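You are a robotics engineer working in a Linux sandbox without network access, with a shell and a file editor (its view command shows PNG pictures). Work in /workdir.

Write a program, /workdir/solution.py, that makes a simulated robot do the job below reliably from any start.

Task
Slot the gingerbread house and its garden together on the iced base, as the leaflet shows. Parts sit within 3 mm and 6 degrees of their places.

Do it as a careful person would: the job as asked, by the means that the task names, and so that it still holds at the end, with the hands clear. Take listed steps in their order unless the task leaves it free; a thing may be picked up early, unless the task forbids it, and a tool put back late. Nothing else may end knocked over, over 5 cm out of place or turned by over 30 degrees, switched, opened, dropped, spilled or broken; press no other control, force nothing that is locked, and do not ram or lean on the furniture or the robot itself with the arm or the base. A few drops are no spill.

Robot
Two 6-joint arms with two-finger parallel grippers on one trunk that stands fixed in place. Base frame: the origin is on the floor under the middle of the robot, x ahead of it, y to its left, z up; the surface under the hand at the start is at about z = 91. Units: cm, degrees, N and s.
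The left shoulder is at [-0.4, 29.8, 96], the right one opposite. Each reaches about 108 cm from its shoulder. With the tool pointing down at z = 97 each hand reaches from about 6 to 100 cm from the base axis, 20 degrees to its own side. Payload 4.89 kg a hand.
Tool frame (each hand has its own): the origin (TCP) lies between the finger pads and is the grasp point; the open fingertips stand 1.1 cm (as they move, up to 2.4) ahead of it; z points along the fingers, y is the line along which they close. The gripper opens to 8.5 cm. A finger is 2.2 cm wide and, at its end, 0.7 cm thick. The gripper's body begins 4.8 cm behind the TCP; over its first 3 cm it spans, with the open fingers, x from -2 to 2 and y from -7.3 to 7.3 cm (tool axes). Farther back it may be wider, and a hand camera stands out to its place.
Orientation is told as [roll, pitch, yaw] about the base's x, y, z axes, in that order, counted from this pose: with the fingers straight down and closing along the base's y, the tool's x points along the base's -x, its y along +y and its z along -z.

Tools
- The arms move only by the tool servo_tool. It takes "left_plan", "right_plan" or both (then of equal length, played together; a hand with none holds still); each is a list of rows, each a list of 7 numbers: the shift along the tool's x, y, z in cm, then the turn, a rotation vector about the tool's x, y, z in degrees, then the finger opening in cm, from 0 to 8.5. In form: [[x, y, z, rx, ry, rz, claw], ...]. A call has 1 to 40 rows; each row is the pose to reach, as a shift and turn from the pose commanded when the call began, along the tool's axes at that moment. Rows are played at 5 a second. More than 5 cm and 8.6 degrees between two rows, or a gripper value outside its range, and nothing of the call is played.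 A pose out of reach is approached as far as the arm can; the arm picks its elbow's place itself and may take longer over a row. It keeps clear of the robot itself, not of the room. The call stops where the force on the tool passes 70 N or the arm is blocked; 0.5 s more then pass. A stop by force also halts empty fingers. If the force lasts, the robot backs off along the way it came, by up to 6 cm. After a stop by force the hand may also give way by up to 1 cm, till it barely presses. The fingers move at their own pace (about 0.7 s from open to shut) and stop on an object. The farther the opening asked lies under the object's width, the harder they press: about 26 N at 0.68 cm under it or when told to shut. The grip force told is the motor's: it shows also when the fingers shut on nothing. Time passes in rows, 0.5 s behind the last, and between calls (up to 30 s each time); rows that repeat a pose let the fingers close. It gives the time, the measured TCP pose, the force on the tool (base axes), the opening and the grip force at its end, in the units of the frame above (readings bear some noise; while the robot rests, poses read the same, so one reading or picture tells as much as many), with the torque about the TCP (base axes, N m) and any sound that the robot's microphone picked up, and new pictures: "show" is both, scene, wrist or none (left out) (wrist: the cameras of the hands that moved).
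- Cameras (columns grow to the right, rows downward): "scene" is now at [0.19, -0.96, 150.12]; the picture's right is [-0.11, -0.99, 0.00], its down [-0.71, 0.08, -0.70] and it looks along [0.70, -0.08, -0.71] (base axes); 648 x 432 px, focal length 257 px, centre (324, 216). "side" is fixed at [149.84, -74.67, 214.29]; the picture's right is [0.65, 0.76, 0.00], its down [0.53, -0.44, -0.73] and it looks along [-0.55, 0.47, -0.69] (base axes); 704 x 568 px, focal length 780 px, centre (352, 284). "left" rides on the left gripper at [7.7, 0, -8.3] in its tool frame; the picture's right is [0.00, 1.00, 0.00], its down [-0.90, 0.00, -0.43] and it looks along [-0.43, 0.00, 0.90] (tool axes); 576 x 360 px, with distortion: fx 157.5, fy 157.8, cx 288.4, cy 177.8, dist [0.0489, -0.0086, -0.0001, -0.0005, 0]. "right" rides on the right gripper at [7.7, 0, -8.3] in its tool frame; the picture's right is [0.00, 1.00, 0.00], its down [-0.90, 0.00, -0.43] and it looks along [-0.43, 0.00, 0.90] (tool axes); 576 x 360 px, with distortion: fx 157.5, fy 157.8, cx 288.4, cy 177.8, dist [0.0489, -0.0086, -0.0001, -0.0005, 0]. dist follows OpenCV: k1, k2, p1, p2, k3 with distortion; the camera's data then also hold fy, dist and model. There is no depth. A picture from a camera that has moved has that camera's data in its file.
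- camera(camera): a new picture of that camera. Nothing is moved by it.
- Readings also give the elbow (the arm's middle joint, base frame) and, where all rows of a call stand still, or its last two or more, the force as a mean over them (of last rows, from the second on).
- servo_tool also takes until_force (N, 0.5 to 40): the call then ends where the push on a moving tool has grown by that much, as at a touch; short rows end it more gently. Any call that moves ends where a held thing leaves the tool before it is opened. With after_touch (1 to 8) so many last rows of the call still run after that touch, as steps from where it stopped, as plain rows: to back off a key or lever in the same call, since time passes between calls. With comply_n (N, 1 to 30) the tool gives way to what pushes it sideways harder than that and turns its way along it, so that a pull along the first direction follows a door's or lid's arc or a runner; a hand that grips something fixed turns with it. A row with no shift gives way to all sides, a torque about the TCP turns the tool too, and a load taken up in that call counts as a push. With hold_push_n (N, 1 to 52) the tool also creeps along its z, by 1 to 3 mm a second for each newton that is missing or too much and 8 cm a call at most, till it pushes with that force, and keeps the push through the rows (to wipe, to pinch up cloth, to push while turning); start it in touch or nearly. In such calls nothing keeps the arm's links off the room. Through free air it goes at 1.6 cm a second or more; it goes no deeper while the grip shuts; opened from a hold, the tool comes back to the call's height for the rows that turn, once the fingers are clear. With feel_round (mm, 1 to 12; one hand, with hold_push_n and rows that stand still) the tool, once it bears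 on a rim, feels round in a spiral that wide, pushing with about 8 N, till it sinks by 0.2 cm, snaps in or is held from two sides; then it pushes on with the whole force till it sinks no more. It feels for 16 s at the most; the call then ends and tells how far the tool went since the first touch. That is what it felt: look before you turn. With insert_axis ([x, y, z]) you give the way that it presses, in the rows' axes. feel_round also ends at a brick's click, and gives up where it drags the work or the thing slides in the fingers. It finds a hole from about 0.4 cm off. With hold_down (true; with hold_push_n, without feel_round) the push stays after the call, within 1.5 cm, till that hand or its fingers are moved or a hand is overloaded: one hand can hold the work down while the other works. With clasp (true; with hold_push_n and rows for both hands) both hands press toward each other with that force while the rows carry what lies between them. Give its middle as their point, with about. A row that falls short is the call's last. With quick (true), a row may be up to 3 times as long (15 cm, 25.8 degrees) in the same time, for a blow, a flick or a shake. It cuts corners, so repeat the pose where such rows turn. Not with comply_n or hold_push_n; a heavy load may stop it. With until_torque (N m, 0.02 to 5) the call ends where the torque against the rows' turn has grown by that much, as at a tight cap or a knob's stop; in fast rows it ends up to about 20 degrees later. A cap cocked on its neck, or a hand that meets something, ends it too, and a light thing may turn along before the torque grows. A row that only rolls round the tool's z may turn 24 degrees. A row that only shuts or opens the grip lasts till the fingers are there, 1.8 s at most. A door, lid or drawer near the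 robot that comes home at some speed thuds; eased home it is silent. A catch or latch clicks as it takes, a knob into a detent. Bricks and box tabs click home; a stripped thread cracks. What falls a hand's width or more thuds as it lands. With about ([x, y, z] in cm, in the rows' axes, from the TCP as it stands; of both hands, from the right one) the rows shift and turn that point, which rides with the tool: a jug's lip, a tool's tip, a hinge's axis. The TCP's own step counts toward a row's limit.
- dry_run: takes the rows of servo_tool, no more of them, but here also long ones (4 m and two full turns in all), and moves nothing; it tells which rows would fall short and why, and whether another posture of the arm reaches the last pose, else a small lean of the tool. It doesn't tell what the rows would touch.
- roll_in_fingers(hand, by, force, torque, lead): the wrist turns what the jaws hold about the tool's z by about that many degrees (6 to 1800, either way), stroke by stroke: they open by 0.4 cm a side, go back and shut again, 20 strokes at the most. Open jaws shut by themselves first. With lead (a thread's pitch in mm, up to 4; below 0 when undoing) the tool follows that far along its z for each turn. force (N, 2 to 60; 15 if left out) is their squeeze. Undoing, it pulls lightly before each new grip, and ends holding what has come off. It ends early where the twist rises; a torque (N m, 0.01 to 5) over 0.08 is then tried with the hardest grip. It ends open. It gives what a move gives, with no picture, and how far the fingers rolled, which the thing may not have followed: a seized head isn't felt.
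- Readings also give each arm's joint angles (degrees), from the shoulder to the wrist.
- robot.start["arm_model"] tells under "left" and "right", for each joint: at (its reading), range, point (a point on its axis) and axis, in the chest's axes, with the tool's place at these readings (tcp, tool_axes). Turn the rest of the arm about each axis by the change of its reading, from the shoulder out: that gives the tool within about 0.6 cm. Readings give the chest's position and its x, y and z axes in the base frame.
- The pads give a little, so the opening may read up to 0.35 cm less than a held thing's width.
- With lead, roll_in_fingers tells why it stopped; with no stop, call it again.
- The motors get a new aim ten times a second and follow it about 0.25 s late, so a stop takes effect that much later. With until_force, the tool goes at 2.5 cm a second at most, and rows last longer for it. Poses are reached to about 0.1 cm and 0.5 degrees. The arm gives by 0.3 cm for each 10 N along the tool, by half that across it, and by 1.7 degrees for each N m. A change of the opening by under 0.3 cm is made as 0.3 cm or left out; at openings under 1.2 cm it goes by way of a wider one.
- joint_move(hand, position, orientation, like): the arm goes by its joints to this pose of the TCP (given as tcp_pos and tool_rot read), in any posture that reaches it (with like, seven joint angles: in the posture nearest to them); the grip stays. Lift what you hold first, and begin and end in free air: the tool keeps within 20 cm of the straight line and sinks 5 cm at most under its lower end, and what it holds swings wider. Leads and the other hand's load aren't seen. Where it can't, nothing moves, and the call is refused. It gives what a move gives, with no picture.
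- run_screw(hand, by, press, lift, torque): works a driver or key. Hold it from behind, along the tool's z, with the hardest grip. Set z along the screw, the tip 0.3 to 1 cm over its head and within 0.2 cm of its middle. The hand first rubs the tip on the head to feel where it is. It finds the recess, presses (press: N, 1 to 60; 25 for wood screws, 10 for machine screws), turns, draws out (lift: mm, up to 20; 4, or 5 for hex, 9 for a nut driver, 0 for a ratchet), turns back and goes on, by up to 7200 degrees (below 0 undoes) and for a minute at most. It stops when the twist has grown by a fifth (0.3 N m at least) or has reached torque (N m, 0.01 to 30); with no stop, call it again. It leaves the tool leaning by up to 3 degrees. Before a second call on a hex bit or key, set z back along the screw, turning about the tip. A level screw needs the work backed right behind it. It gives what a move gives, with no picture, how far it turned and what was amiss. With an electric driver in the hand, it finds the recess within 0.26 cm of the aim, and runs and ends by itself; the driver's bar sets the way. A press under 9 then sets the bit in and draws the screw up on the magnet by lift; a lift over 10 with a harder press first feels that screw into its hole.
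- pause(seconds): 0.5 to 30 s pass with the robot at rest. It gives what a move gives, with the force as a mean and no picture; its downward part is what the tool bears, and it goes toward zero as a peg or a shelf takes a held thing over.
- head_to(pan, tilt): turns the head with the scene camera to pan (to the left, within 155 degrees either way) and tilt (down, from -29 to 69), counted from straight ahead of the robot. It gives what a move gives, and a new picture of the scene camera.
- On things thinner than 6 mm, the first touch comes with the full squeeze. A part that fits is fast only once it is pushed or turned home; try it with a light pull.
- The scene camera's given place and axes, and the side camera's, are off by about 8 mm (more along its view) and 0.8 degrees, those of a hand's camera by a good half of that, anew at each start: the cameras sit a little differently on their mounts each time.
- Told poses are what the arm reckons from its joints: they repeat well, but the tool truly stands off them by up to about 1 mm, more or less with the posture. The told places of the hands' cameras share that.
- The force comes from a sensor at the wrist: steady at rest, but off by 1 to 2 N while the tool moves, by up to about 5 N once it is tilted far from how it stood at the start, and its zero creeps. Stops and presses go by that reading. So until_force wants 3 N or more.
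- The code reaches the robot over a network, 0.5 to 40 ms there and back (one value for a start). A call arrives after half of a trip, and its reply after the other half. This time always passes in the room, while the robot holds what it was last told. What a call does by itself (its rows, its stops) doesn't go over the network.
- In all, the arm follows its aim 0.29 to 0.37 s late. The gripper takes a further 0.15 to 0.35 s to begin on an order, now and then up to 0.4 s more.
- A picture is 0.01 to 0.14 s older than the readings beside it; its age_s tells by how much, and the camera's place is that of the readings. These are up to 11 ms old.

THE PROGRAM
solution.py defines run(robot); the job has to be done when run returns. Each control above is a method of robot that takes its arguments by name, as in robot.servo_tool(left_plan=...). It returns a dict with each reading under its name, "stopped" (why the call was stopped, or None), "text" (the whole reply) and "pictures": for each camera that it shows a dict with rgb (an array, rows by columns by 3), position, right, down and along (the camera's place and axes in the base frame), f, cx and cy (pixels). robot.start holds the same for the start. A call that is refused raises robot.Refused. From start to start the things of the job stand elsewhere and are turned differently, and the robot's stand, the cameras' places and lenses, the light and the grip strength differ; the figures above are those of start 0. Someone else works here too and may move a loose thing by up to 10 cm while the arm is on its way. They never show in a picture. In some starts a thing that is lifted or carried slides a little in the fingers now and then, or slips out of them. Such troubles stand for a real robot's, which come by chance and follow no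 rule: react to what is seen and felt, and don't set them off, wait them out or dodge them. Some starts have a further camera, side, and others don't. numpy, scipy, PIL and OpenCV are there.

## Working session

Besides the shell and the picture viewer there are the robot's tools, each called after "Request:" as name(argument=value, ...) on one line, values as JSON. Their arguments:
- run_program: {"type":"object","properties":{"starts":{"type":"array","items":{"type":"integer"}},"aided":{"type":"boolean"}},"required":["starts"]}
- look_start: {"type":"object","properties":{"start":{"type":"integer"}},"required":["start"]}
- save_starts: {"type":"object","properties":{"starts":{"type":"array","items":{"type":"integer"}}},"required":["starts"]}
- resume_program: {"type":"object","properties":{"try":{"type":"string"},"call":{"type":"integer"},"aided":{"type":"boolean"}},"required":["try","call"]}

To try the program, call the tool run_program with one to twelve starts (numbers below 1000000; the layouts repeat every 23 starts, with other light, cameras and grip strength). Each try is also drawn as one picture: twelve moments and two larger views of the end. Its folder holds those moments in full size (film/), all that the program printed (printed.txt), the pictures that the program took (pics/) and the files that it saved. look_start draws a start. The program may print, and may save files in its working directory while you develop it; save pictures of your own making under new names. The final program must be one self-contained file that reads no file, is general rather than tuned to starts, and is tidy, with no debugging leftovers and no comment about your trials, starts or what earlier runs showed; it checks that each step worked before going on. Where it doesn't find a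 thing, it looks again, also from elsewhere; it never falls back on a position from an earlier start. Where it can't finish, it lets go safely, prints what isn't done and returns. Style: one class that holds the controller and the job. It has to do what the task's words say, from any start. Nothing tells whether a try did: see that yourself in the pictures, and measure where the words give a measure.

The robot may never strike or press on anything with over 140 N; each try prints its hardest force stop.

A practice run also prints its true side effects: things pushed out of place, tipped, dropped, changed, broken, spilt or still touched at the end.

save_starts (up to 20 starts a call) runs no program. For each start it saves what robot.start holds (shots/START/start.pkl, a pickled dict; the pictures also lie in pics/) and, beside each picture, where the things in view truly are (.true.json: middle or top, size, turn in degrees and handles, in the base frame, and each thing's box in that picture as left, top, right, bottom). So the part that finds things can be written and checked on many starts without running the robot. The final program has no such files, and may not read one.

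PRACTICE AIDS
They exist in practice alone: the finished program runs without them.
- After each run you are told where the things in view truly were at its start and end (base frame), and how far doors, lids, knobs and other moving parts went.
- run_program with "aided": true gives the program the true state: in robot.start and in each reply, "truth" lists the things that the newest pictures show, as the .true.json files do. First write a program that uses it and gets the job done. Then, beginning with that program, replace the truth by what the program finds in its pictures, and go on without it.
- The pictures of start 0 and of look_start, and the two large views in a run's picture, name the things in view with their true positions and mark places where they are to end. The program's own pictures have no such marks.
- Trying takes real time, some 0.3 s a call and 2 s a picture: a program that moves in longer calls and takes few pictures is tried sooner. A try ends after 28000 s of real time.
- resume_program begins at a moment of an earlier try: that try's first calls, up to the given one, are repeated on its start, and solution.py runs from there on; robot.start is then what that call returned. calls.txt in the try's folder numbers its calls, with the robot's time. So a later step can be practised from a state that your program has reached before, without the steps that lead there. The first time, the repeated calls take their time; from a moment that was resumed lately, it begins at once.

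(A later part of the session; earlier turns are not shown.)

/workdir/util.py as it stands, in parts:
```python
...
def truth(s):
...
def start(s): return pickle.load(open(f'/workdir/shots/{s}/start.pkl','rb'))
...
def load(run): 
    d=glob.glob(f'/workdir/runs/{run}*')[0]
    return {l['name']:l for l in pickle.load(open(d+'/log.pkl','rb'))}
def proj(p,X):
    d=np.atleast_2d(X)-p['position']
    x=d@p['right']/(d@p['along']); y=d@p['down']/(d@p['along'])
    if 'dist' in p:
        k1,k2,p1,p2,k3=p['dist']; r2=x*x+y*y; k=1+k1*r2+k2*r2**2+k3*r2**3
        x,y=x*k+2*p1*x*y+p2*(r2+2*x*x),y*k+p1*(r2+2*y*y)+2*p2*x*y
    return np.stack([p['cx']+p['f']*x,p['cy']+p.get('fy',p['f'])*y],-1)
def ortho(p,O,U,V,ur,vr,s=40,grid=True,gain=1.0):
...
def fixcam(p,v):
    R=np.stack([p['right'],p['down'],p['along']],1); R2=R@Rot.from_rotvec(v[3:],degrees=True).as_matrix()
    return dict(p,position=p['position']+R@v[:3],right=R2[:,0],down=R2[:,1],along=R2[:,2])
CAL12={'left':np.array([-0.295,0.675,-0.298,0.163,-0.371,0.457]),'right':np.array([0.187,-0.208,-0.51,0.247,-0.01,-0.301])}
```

View /workdir/pics/a.png

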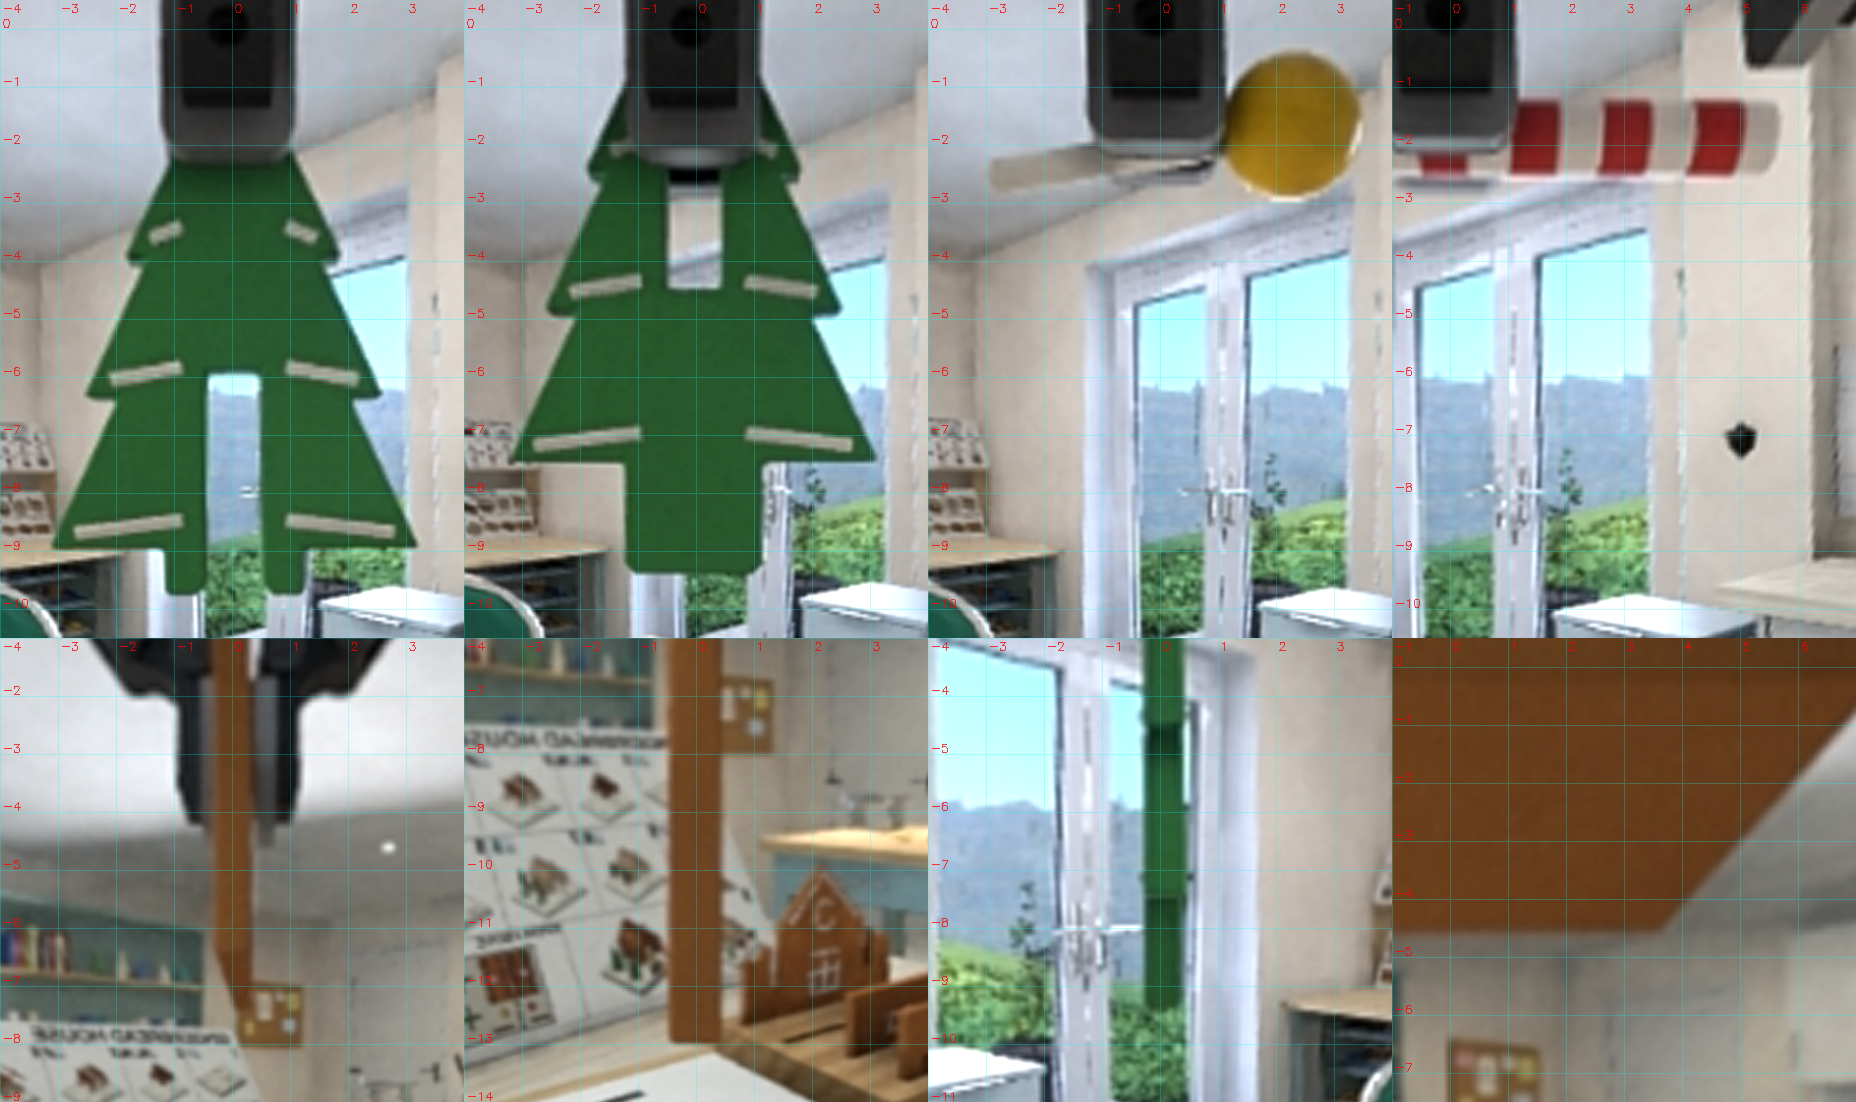

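```bash
cd /workdir
python3 -c "
from util import *
L=load('006')
y=np.radians(-81.4); U=np.array([np.cos(y),np.sin(y),0]); V=np.array([-U[1],U[0],0])
def o(n,O,ur,vr,s,U=U,V=V): l=L[n]; return ortho(fixcam(l['pic'],CAL12[l['hand']]),O,U,V,ur,vr,s,gain=1.4)
a=o('rackL1',[65,41.9,94.4],(-12,12),(-14,10),25)
b=o('rackL0',[65,41.9,94.4],(-12,12),(-14,10),25)
c=o('rackR1',[74.15,-12.35,94.4],(-12,12),(-16,8),25)
d=o('rackR0',[74.15,-12.35,94.4],(-12,12),(-16,8),25)
y=np.radians(87); U2=np.array([np.cos(y),np.sin(y),0]); V2=np.array([-U2[1],U2[0],0])
e=o('roofL1',[40.8,35.6,93.0],(-7.5,7.5),(-7.5,7.5),40,U2,V2)
y=np.radians(112); U2=np.array([np.cos(y),np.sin(y),0]); V2=np.array([-U2[1],U2[0],0])
f=o('candy0',[48.3,-11.4,93.0],(-7.5,7.5),(-7.5,7.5),40,U2,V2)
cv2.imwrite('pics/a.png',np.vstack([np.hstack([a,b,e]),np.hstack([c,d,f])]))
"
```

```text
(no output)
```

View /workdir/pics/a.png

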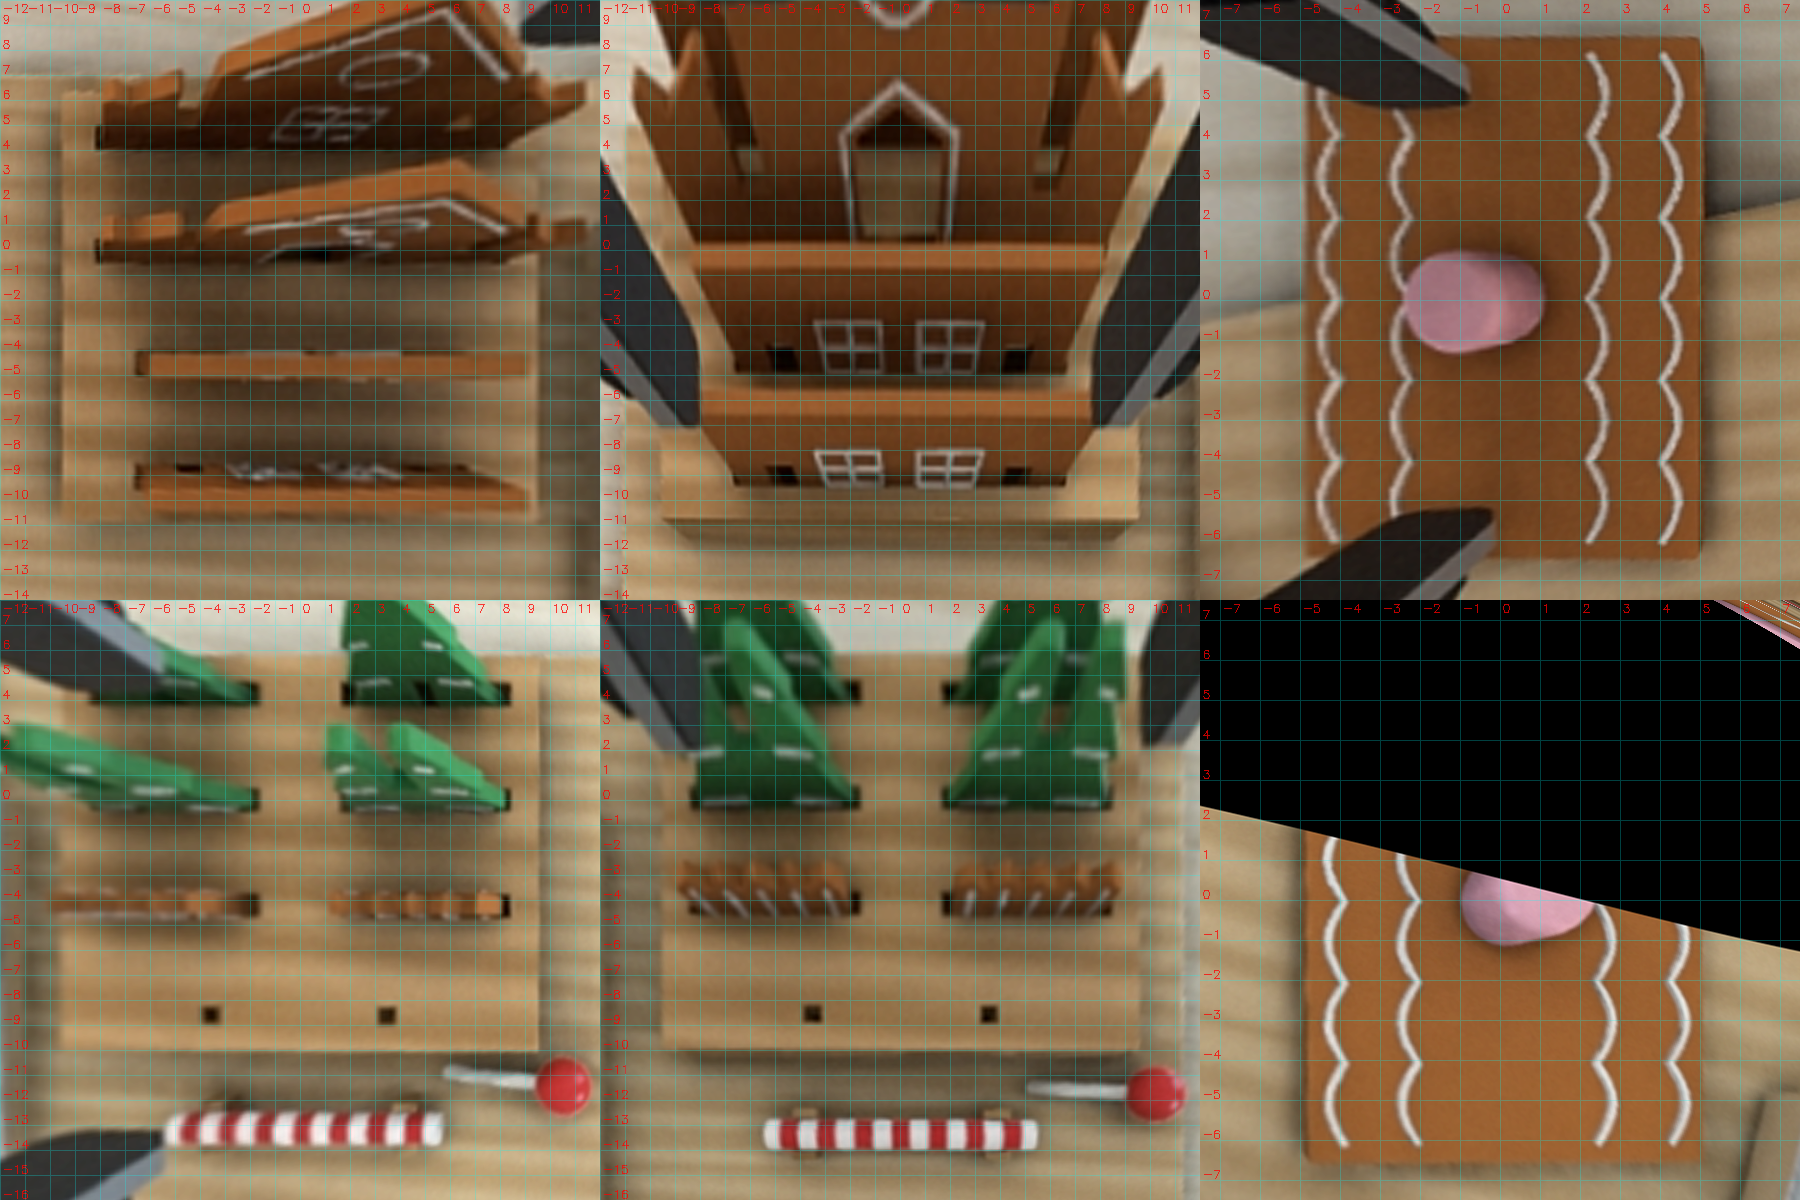

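```bash
cd /workdir
python3 -c "
from util import *
np.set_printoptions(precision=2,suppress=True,linewidth=160)
S={}
for s in range(23):
    T=truth(s); st=start(s)
    g=[t for t in T if t['name']=='door gable'][0]
    lt=np.mean([t['centre'] for t in T if t['name']=='lower tree half'],0)
    d=lt-g['centre']; 
    if s<8: print(s,np.hypot(*d[:2]).round(2),(np.degrees(np.arctan2(d[1],d[0]))-g['yaw']).round(1))
    for cam,p in st['pictures'].items():
        if cam=='side': continue
        im=p['rgb'].astype(float)+4
        def patch(X,r,key):
            uv=proj(p,np.array(X,float))[0].round().astype(int)
            if not(r<uv[0]<im.shape[1]-r and r<uv[1]<im.shape[0]-r) or (cam!='scene' and uv[1]>190): return
            q=im[uv[1]-r:uv[1]+r+1,uv[0]-r:uv[0]+r+1].reshape(-1,3)
            return q[np.argsort(key(q))[-max(3,len(q)//12):]].mean(0) if key else np.median(q,0)
        b=[t for t in T if t['name']=='iced base'][0]; w=patch(np.array(b['centre'])+[0,0,1.2],5,None)
        if w is None or w.min()<80: continue
        S.setdefault('white_raw',[]).append(w)
        def add(k,c):
            if c is not None: S.setdefault(k,[]).append(c/w*w.mean())
        for t in T:
            c=np.array(t['centre'])
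            if 'roof' in t['name']:
                add('ginger',patch(c,8,None)); add('pink',patch(c+[0,0,1.3],4,lambda q:q[:,2]-q[:,1]+0.3*q[:,0]-0.3*q[:,1]))
            if 'pointed' in t['name']: add('green',patch(c,5,lambda q:q[:,1]/q[:,0]))
            if 'red' ==t['name'][:3]: add('red',patch(c,10,lambda q:q[:,0]/q[:,1]))
            if 'yel' ==t['name'][:3]: add('yellow',patch(c,10,lambda q:q[:,1]/q[:,2]))
        add('table',patch([32,0,91],6,None))
        add('wood',patch([*(lt[:2]*.85+.15*np.array(g['centre'][:2])+[-14,0]),92.2],2,None))
for k,v in S.items():
    v=np.array(v); f=np.c_[np.log(v[:,0]/v[:,1]),np.log(v[:,1]/v[:,2]),v.mean(1)]
    print(k,len(v),*[np.percentile(f[:,i],[3,25,50,75,97]) for i in range(3)])
L=load('006')
y=np.radians(-81.4); U=np.array([np.cos(y),np.sin(y),0]); V=np.array([-U[1],U[0],0])
def gp(n,uv,z):
    l=L[n]; p=fixcam(l['pic'],CAL12[l['hand']]); u,v=576-uv[0],360-uv[1]
    K=np.array([[p['f'],0,p['cx']],[0,p['fy'],p['cy']],[0,0,1]]); x=cv2.undistortPoints(np.array([[[u,v]]],float),K,np.array(p['dist']))[0,0]
    d=p['along']+x[0]*p['right']+x[1]*p['down']; X=p['position']+d*(z-p['position'][2])/d[2]-[65,41.9,0]
    return np.array([X@U,X@V])
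print('board',gp('rackL1',(207,652-360),92.2),gp('rackL1',(438,654-360),92.2),gp('rackR1',(670-576,1007-720),92.2),gp('rackR1',(961-576,1008-720),92.2))
"
```

```text
0 54.98 0.6
1 55.05 1.3
2 55.03 1.0
3 55.02 1.5
4 55.01 1.1
5 55.05 0.7
6 54.95 1.4
7 55.01 0.9
white_raw 56 [-0.04 -0.02 -0.    0.01  0.04] [-0.03  0.01  0.02  0.03  0.05] [159.97 174.17 184.17 192.33 205.3 ]
ginger 95 [0.33 0.43 0.44 0.45 0.47] [-0.04  0.24  0.37  0.47  0.53] [ 73.1   81.56  86.55  91.52 110.73]
pink 94 [0.24 0.27 0.28 0.28 0.3 ] [-0.12 -0.1  -0.1  -0.09  0.02] [132.1  146.83 157.2  167.09 181.65]
green 46 [-1.35 -0.95 -0.87 -0.82 -0.72] [0.57 0.63 0.7  0.79 1.17] [18.51 31.17 36.36 39.66 48.57]
red 25 [0.33 0.63 0.84 1.   1.11] [0.04 0.07 0.11 0.15 0.26] [ 54.62  69.49  76.68  85.97 106.63]
yellow 31 [0.15 0.19 0.2  0.22 0.24] [0.37 0.71 0.99 1.2  1.32] [ 76.57  95.   107.43 116.53 125.86]
table 53 [-0.01  0.02  0.03  0.03  0.04] [-0.    0.05  0.06  0.07  0.09] [108.9  143.59 154.74 165.33 186.96]
wood 42 [0.03 0.14 0.15 0.15 0.17] [0.03 0.24 0.25 0.26 0.27] [102.98 117.06 129.24 135.61 170.03]
board [-12.4    7.72] [-12.62 -25.64] [ 67.32 -25.67] [67.34  7.61]
```

```bash
cd /workdir; ls -la; cat util.py; cat lib0.py; cat ba.py; ls runs; ls shots
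```

```text
total 52
drwxr-xr-x  6 agent agent 4096 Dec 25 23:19 .
drwxr-xr-x 22 root  root  4096 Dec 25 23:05 ..
-rw-r--r--  1 agent agent  736 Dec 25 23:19 ba.npy
-rw-r--r--  1 agent agent 5192 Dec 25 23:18 ba.py
-rw-r--r--  1 agent agent 1523 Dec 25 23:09 lib0.py
drwxr-xr-x  2 agent agent 4096 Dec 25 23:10 pics
drwxr-xr-x  7 agent agent 4096 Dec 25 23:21 runs
drwxr-xr-x 25 agent agent 4096 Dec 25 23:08 shots
-rw-r--r--  1 agent agent 4035 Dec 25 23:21 solution.py
drwxr-xr-x  3 agent agent 4096 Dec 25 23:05 start0
-rw-r--r--  1 agent agent 2222 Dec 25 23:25 util.py
import json,glob,pickle,numpy as np
def truth(s):
    d={}
    out=[]
    seen=set()
    for f in sorted(glob.glob(f'/workdir/shots/{s}/pics/*.true.json')):
        for t in json.load(open(f))['things']:
            k=(t['name'],tuple(t['centre']))
            if k not in seen:
                seen.add(k); out.append(t)
    return sorted(out,key=lambda t:t['name'])
def start(s): return pickle.load(open(f'/workdir/shots/{s}/start.pkl','rb'))
import cv2
def load(run): 
    d=glob.glob(f'/workdir/runs/{run}*')[0]
    return {l['name']:l for l in pickle.load(open(d+'/log.pkl','rb'))}
def proj(p,X):
    d=np.atleast_2d(X)-p['position']
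    x=d@p['right']/(d@p['along']); y=d@p['down']/(d@p['along'])
    if 'dist' in p:
        k1,k2,p1,p2,k3=p['dist']; r2=x*x+y*y; k=1+k1*r2+k2*r2**2+k3*r2**3
        x,y=x*k+2*p1*x*y+p2*(r2+2*x*x),y*k+p1*(r2+2*y*y)+2*p2*x*y
    return np.stack([p['cx']+p['f']*x,p['cy']+p.get('fy',p['f'])*y],-1)
def ortho(p,O,U,V,ur,vr,s=40,grid=True,gain=1.0):
    u=np.arange(ur[0],ur[1],1/s); v=np.arange(vr[1],vr[0],-1/s)
    X=np.array(O)+u[None,:,None]*np.array(U)+v[:,None,None]*np.array(V)
    uv=proj(p,X.reshape(-1,3)).reshape(len(v),len(u),2).astype(np.float32)-0.5
    im=cv2.remap(np.ascontiguousarray(p['rgb'][:,:,::-1]),uv[...,0],uv[...,1],cv2.INTER_CUBIC)
    im=np.clip(im*float(gain),0,255).astype(np.uint8)
    if grid:
        o=im.copy()
        for a in range(int(np.ceil(ur[0])),int(ur[1])+1):
            x=int(round((a-ur[0])*s)); cv2.line(o,(x,0),(x,im.shape[0]),(255,255,0),1); cv2.putText(im,str(a),(x+2,12),0,0.4,(0,0,255),1)
        for a in range(int(np.ceil(vr[0])),int(vr[1])+1):
            y=int(round((vr[1]-a)*s)); cv2.line(o,(0,y),(im.shape[1],y),(255,255,0),1); cv2.putText(im,str(a),(2,y-2),0,0.4,(0,0,255),1)
        im=cv2.addWeighted(im,0.75,o,0.25,0)
    return im
from scipy.spatial.transform import Rotation as Rot
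def fixcam(p,v):
    R=np.stack([p['right'],p['down'],p['along']],1); R2=R@Rot.from_rotvec(v[3:],degrees=True).as_matrix()
    return dict(p,position=p['position']+R@v[:3],right=R2[:,0],down=R2[:,1],along=R2[:,2])
CAL12={'left':np.array([-0.295,0.675,-0.298,0.163,-0.371,0.457]),'right':np.array([0.187,-0.208,-0.51,0.247,-0.01,-0.301])}
import numpy as np, pickle, cv2
from scipy.spatial.transform import Rotation as Rot
R0=np.diag([-1.,1,-1])
def rpy(r,p,y): return Rot.from_euler('xyz',[r,p,y],degrees=True).as_matrix()@R0
class Ex:
    def __init__(s,robot):
        s.r=robot; s.last=robot.start; s.gap={'left':8.5,'right':8.5}; s.n=0; s.log=[]
    def pose(s,h):
        return np.array(s.last[h+'_tcp_pos']), rpy(*s.last[h+'_tool_rot'])
    def move(s,h,p,R=None,gap=None,step=4.0,**kw):
        p0,Ra=s.pose(h)
        if R is None: R=Ra
        if gap is not None: s.gap[h]=gap
        d=Ra.T@(np.array(p,float)-p0); w=Rot.from_matrix(Ra.T@R).as_rotvec(degrees=True)
        n=int(max(np.ceil(np.linalg.norm(d)/step),np.ceil(np.linalg.norm(w)/8),1))
        n=min(n,39)
        rows=[list(d*k/n)+list(w*k/n)+[s.gap[h]] for k in range(1,n+1)]
        rows.append(rows[-1])
        s.last=s.r.servo_tool(**{h+'_plan':[[float(x) for x in r] for r in rows]},**kw)
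        p1,R1=s.pose(h)
        print(h,'->',np.round(p,2),'err',np.round(p1-p,2),np.round(Rot.from_matrix(R1@R.T).as_rotvec(degrees=True),1),s.last['stopped'],s.last[h+'_contact_force'],s.last[h+'_joint angles'])
        return s.last
    def snap(s,h,name):
        r=s.r.camera(camera=h)
        p=r['pictures'][h]
        s.log.append(dict(name=name,pic=p,pose=s.pose(h) if h in s.gap else None,hand=h,truth=r.get('truth')))
        pickle.dump(s.log,open('log.pkl','wb'))
        return p
    def camat(s,h,c,R,**kw):
        return s.move(h,np.array(c)-R@np.array([7.7,0,-8.3]),R,**kw)
from util import *
from scipy.spatial.transform import Rotation as Rot
from scipy.optimize import least_squares
from scipy.ndimage import map_coordinates, gaussian_filter
L=load('006')
def se3(v):
    T=np.eye(4); T[:3,:3]=Rot.from_rotvec(v[3:6],degrees=True).as_matrix(); T[:3,3]=v[:3]; return T
def camT(p):
    T=np.eye(4); R=np.stack([p['right'],p['down'],p['along']],1); u,s,vt=np.linalg.svd(R); T[:3,:3]=u@vt; T[:3,3]=p['position']; return T
def pr(p,Xc):
    q=dict(p,position=np.zeros(3),right=np.array([1.,0,0]),down=np.array([0,1.,0]),along=np.array([0,0,1.])); return proj(q,Xc)
if __name__=='__main__':
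  for h in ('left','right'):
    M=[]
    for i in range(11):
        l=L[f'{h}{i}']; p,R=l['pose']; T=np.eye(4); T[:3,:3]=R; T[:3,3]=p
        m=np.linalg.inv(T)@camT(l['pic']); M.append(np.r_[m[:3,3],Rot.from_matrix(m[:3,:3]).as_euler('xyz',degrees=True)])
    print(h,np.mean(M,0).round(3),np.std(M,0).round(3))
  rects=np.array([[-4.6,8.6,5.3,.92],[-7.7,-0.3,2.6,.92],[-1.5,-0.3,2.6,.92],[9.88,5.7,2.6,.92],[9.88,-4.4,2.6,.92],[-8.75,-5.5,.7,.7],[-.45,-5.5,.7,.7],[-10.43,-9.2,3.87,.92],[1.23,-9.2,3.87,.92]])
  dots=np.array([[-4.6,-2.1-2*k,.68] for k in range(5)])
  views=[(h,L[f'{h}{i}']['pic']) for h in ('left','right') for i in range(11)]
  def samples(rects,dots,outl):
    P=[];N=[];I=[]
    for j,(x,y,w,d) in enumerate(rects):
        for sx in (-1,1):
            for t in np.linspace(-1,1,max(3,int(w*0+3)))*0.22*d: pass
            for t in (-.2,0,.2): P.append([x+sx*w/2,y+t*d,0]); N.append([sx,0,0]); I.append(j)
            n={0:17,1:8,2:8,3:8,4:8,5:3,6:3,7:12,8:12}[j]
            for t in np.linspace(-1,1,n)*(w/2-0.22): P.append([x+t,y+sx*d/2,0]); N.append([0,sx,0]); I.append(j)
    for j,(x,y,r) in enumerate(dots):
        for a in np.arange(12)*np.pi/6: P.append([x+r*np.cos(a),y+r*np.sin(a),outl[2]]); N.append([np.cos(a),np.sin(a),0]); I.append(9+j)
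    for s in (-1,1):
        for t in np.linspace(-.95,.95,20):
            P.append([s*outl[0],t*11.5,0]); N.append([-s,0,0]); I.append(20)
            P.append([t*14.5,s*outl[1],0]); N.append([0,-s,0]); I.append(20)
    return np.array(P,float),np.array(N,float),np.array(I)
  B0=se3([59.2,13.2,94.6,0,0,-81])
  x=np.r_[np.zeros(18),rects.ravel(),dots.ravel(),14.5,11.5,0,np.zeros(4)]
  x[2]=x[8]=0.3
  def unpack(x): return x[18:54].reshape(9,4),x[54:69].reshape(5,3),x[69:72]
  def pj(x,k,P):
    h,p=views[k]; T=np.linalg.inv(camT(p)@se3(x[:6] if h=='left' else x[6:12]))@B0@se3(x[12:18])
    Xc=P@T[:3,:3].T+T[:3,3]
    uv=pr(p,Xc); c=np.array([p['cx'],p['cy']])
    return (uv-c)*(1+x[72]*0.01)+c+x[73:75]-0.5,Xc[:,2]
  # blob start
  obs=[]
  for k,(h,p) in enumerate(views):
    g=p['rgb'].astype(float).mean(2)
    bh=cv2.morphologyEx(g,cv2.MORPH_CLOSE,np.ones((25,25)))
    m=((g<0.65*bh)&(bh>0.8*np.percentile(g,95))).astype(np.uint8)
    n,lab,st,ce=cv2.connectedComponentsWithStats(m)
    ce=ce[(st[:,4]>10)&(st[:,4]<1200)]
    C=np.r_[rects[:,:2],dots[:,:2]]; uv,_=pj(x,k,np.c_[C,np.zeros(14)])
    d=np.linalg.norm(uv[:,None]-ce[None],axis=2); obs.append(ce)
  for thr in (10,6,4,3):
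    C=np.r_[unpack(x)[0][:,:2],unpack(x)[1][:,:2]]; A=[]
    for k,ce in enumerate(obs):
        uv,_=pj(x,k,np.c_[C,np.zeros(14)]); d=np.linalg.norm(uv[:,None]-ce[None],axis=2); ok=d.min(1)<thr; A.append((ok,ce[d.argmin(1)][ok]))
    def f(y):
        C=np.r_[unpack(y)[0][:,:2],unpack(y)[1][:,:2]]
        return np.concatenate([(pj(y,k,np.c_[C,np.zeros(14)])[0][ok]-c).ravel() for k,(ok,c) in enumerate(A)]+[(y-x)*0.5,y[72:]*100,y[12:18]*10])
    r=least_squares(f,x,loss='soft_l1'); x=r.x; print(thr,sum(a[0].sum() for a in A),np.std(r.fun))
  for it,rng in enumerate((3,2,1.5,1.5)):
    P,N,I=samples(*unpack(x)); A=[]
    for k,(h,p) in enumerate(views):
        g=p['rgb'].astype(float); g=g[...,2]*.5+g[...,1]*.5
        uv,z=pj(x,k,P); t=np.cross(N,[0,0,1]); d=pj(x,k,P+t*0.01)[0]-uv; n=np.c_[d[:,1],-d[:,0]]; n/=np.linalg.norm(n,axis=1)[:,None]
        n*=np.sign(((pj(x,k,P+N*0.01)[0]-uv)*n).sum(1))[:,None]
        s=np.arange(-rng-1,rng+1.01,0.25)
        q=uv[:,None]+n[:,None]*s[None,:,None]
        pf=map_coordinates(g,[q[...,1],q[...,0]],order=3,mode='nearest')
        gr=pf[:,4:]-pf[:,:-4]; ss=s[2:-2]; j=gr[:,1:-1].argmax(1)+1; ii=np.arange(len(j))
        a,b,c=gr[ii,j-1],gr[ii,j],gr[ii,j+1]; off=ss[j]+0.25*np.clip(0.5*(a-c)/(a-2*b+c-1e-9),-1,1)
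        ok=(b>12)&(b>=a)&(b>=c)&(uv[:,0]>5)&(uv[:,0]<570)&(uv[:,1]>5)&(uv[:,1]<355)&(z>3)&(pf[:,-1]>0.7*np.percentile(g,95))
        ok&=~((uv[:,1]>185)&((np.abs(uv[:,0]-288)>45)|(uv[:,1]>270)))
        A.append((ok,(uv+n*off[:,None])[ok],n[ok]))
    def f(y):
        P,N,I=samples(*unpack(y))
        return np.concatenate([((pj(y,k,P[ok])[0]-c)*n).sum(1)-y[75]*0 for k,(ok,c,n) in enumerate(A)]+[(y-x)*0.1])
    r=least_squares(f,x,loss='cauchy',f_scale=0.3); x=r.x; print(it,len(r.fun),np.median(np.abs(r.fun))*1.48)
  np.set_printoptions(suppress=True,precision=3,linewidth=150)
  print(x[:6],x[6:12],x[12:18],x[69:]); print(unpack(x)[0]); print(unpack(x)[1])
  o=0
  for k,(ok,c,n) in enumerate(A):
      print(k,ok.sum(),round(np.median(np.abs(r.fun[o:o+ok.sum()]))*1.48,2),end=' | '); o+=ok.sum()
  np.save('ba.npy',x)
003_start12
004_start12
005_start12
006_start12
007_start12
0
1
10
11
12
13
14
15
16
17
18
19
2
20
21
22
3
4
5
6
7
8
9
```

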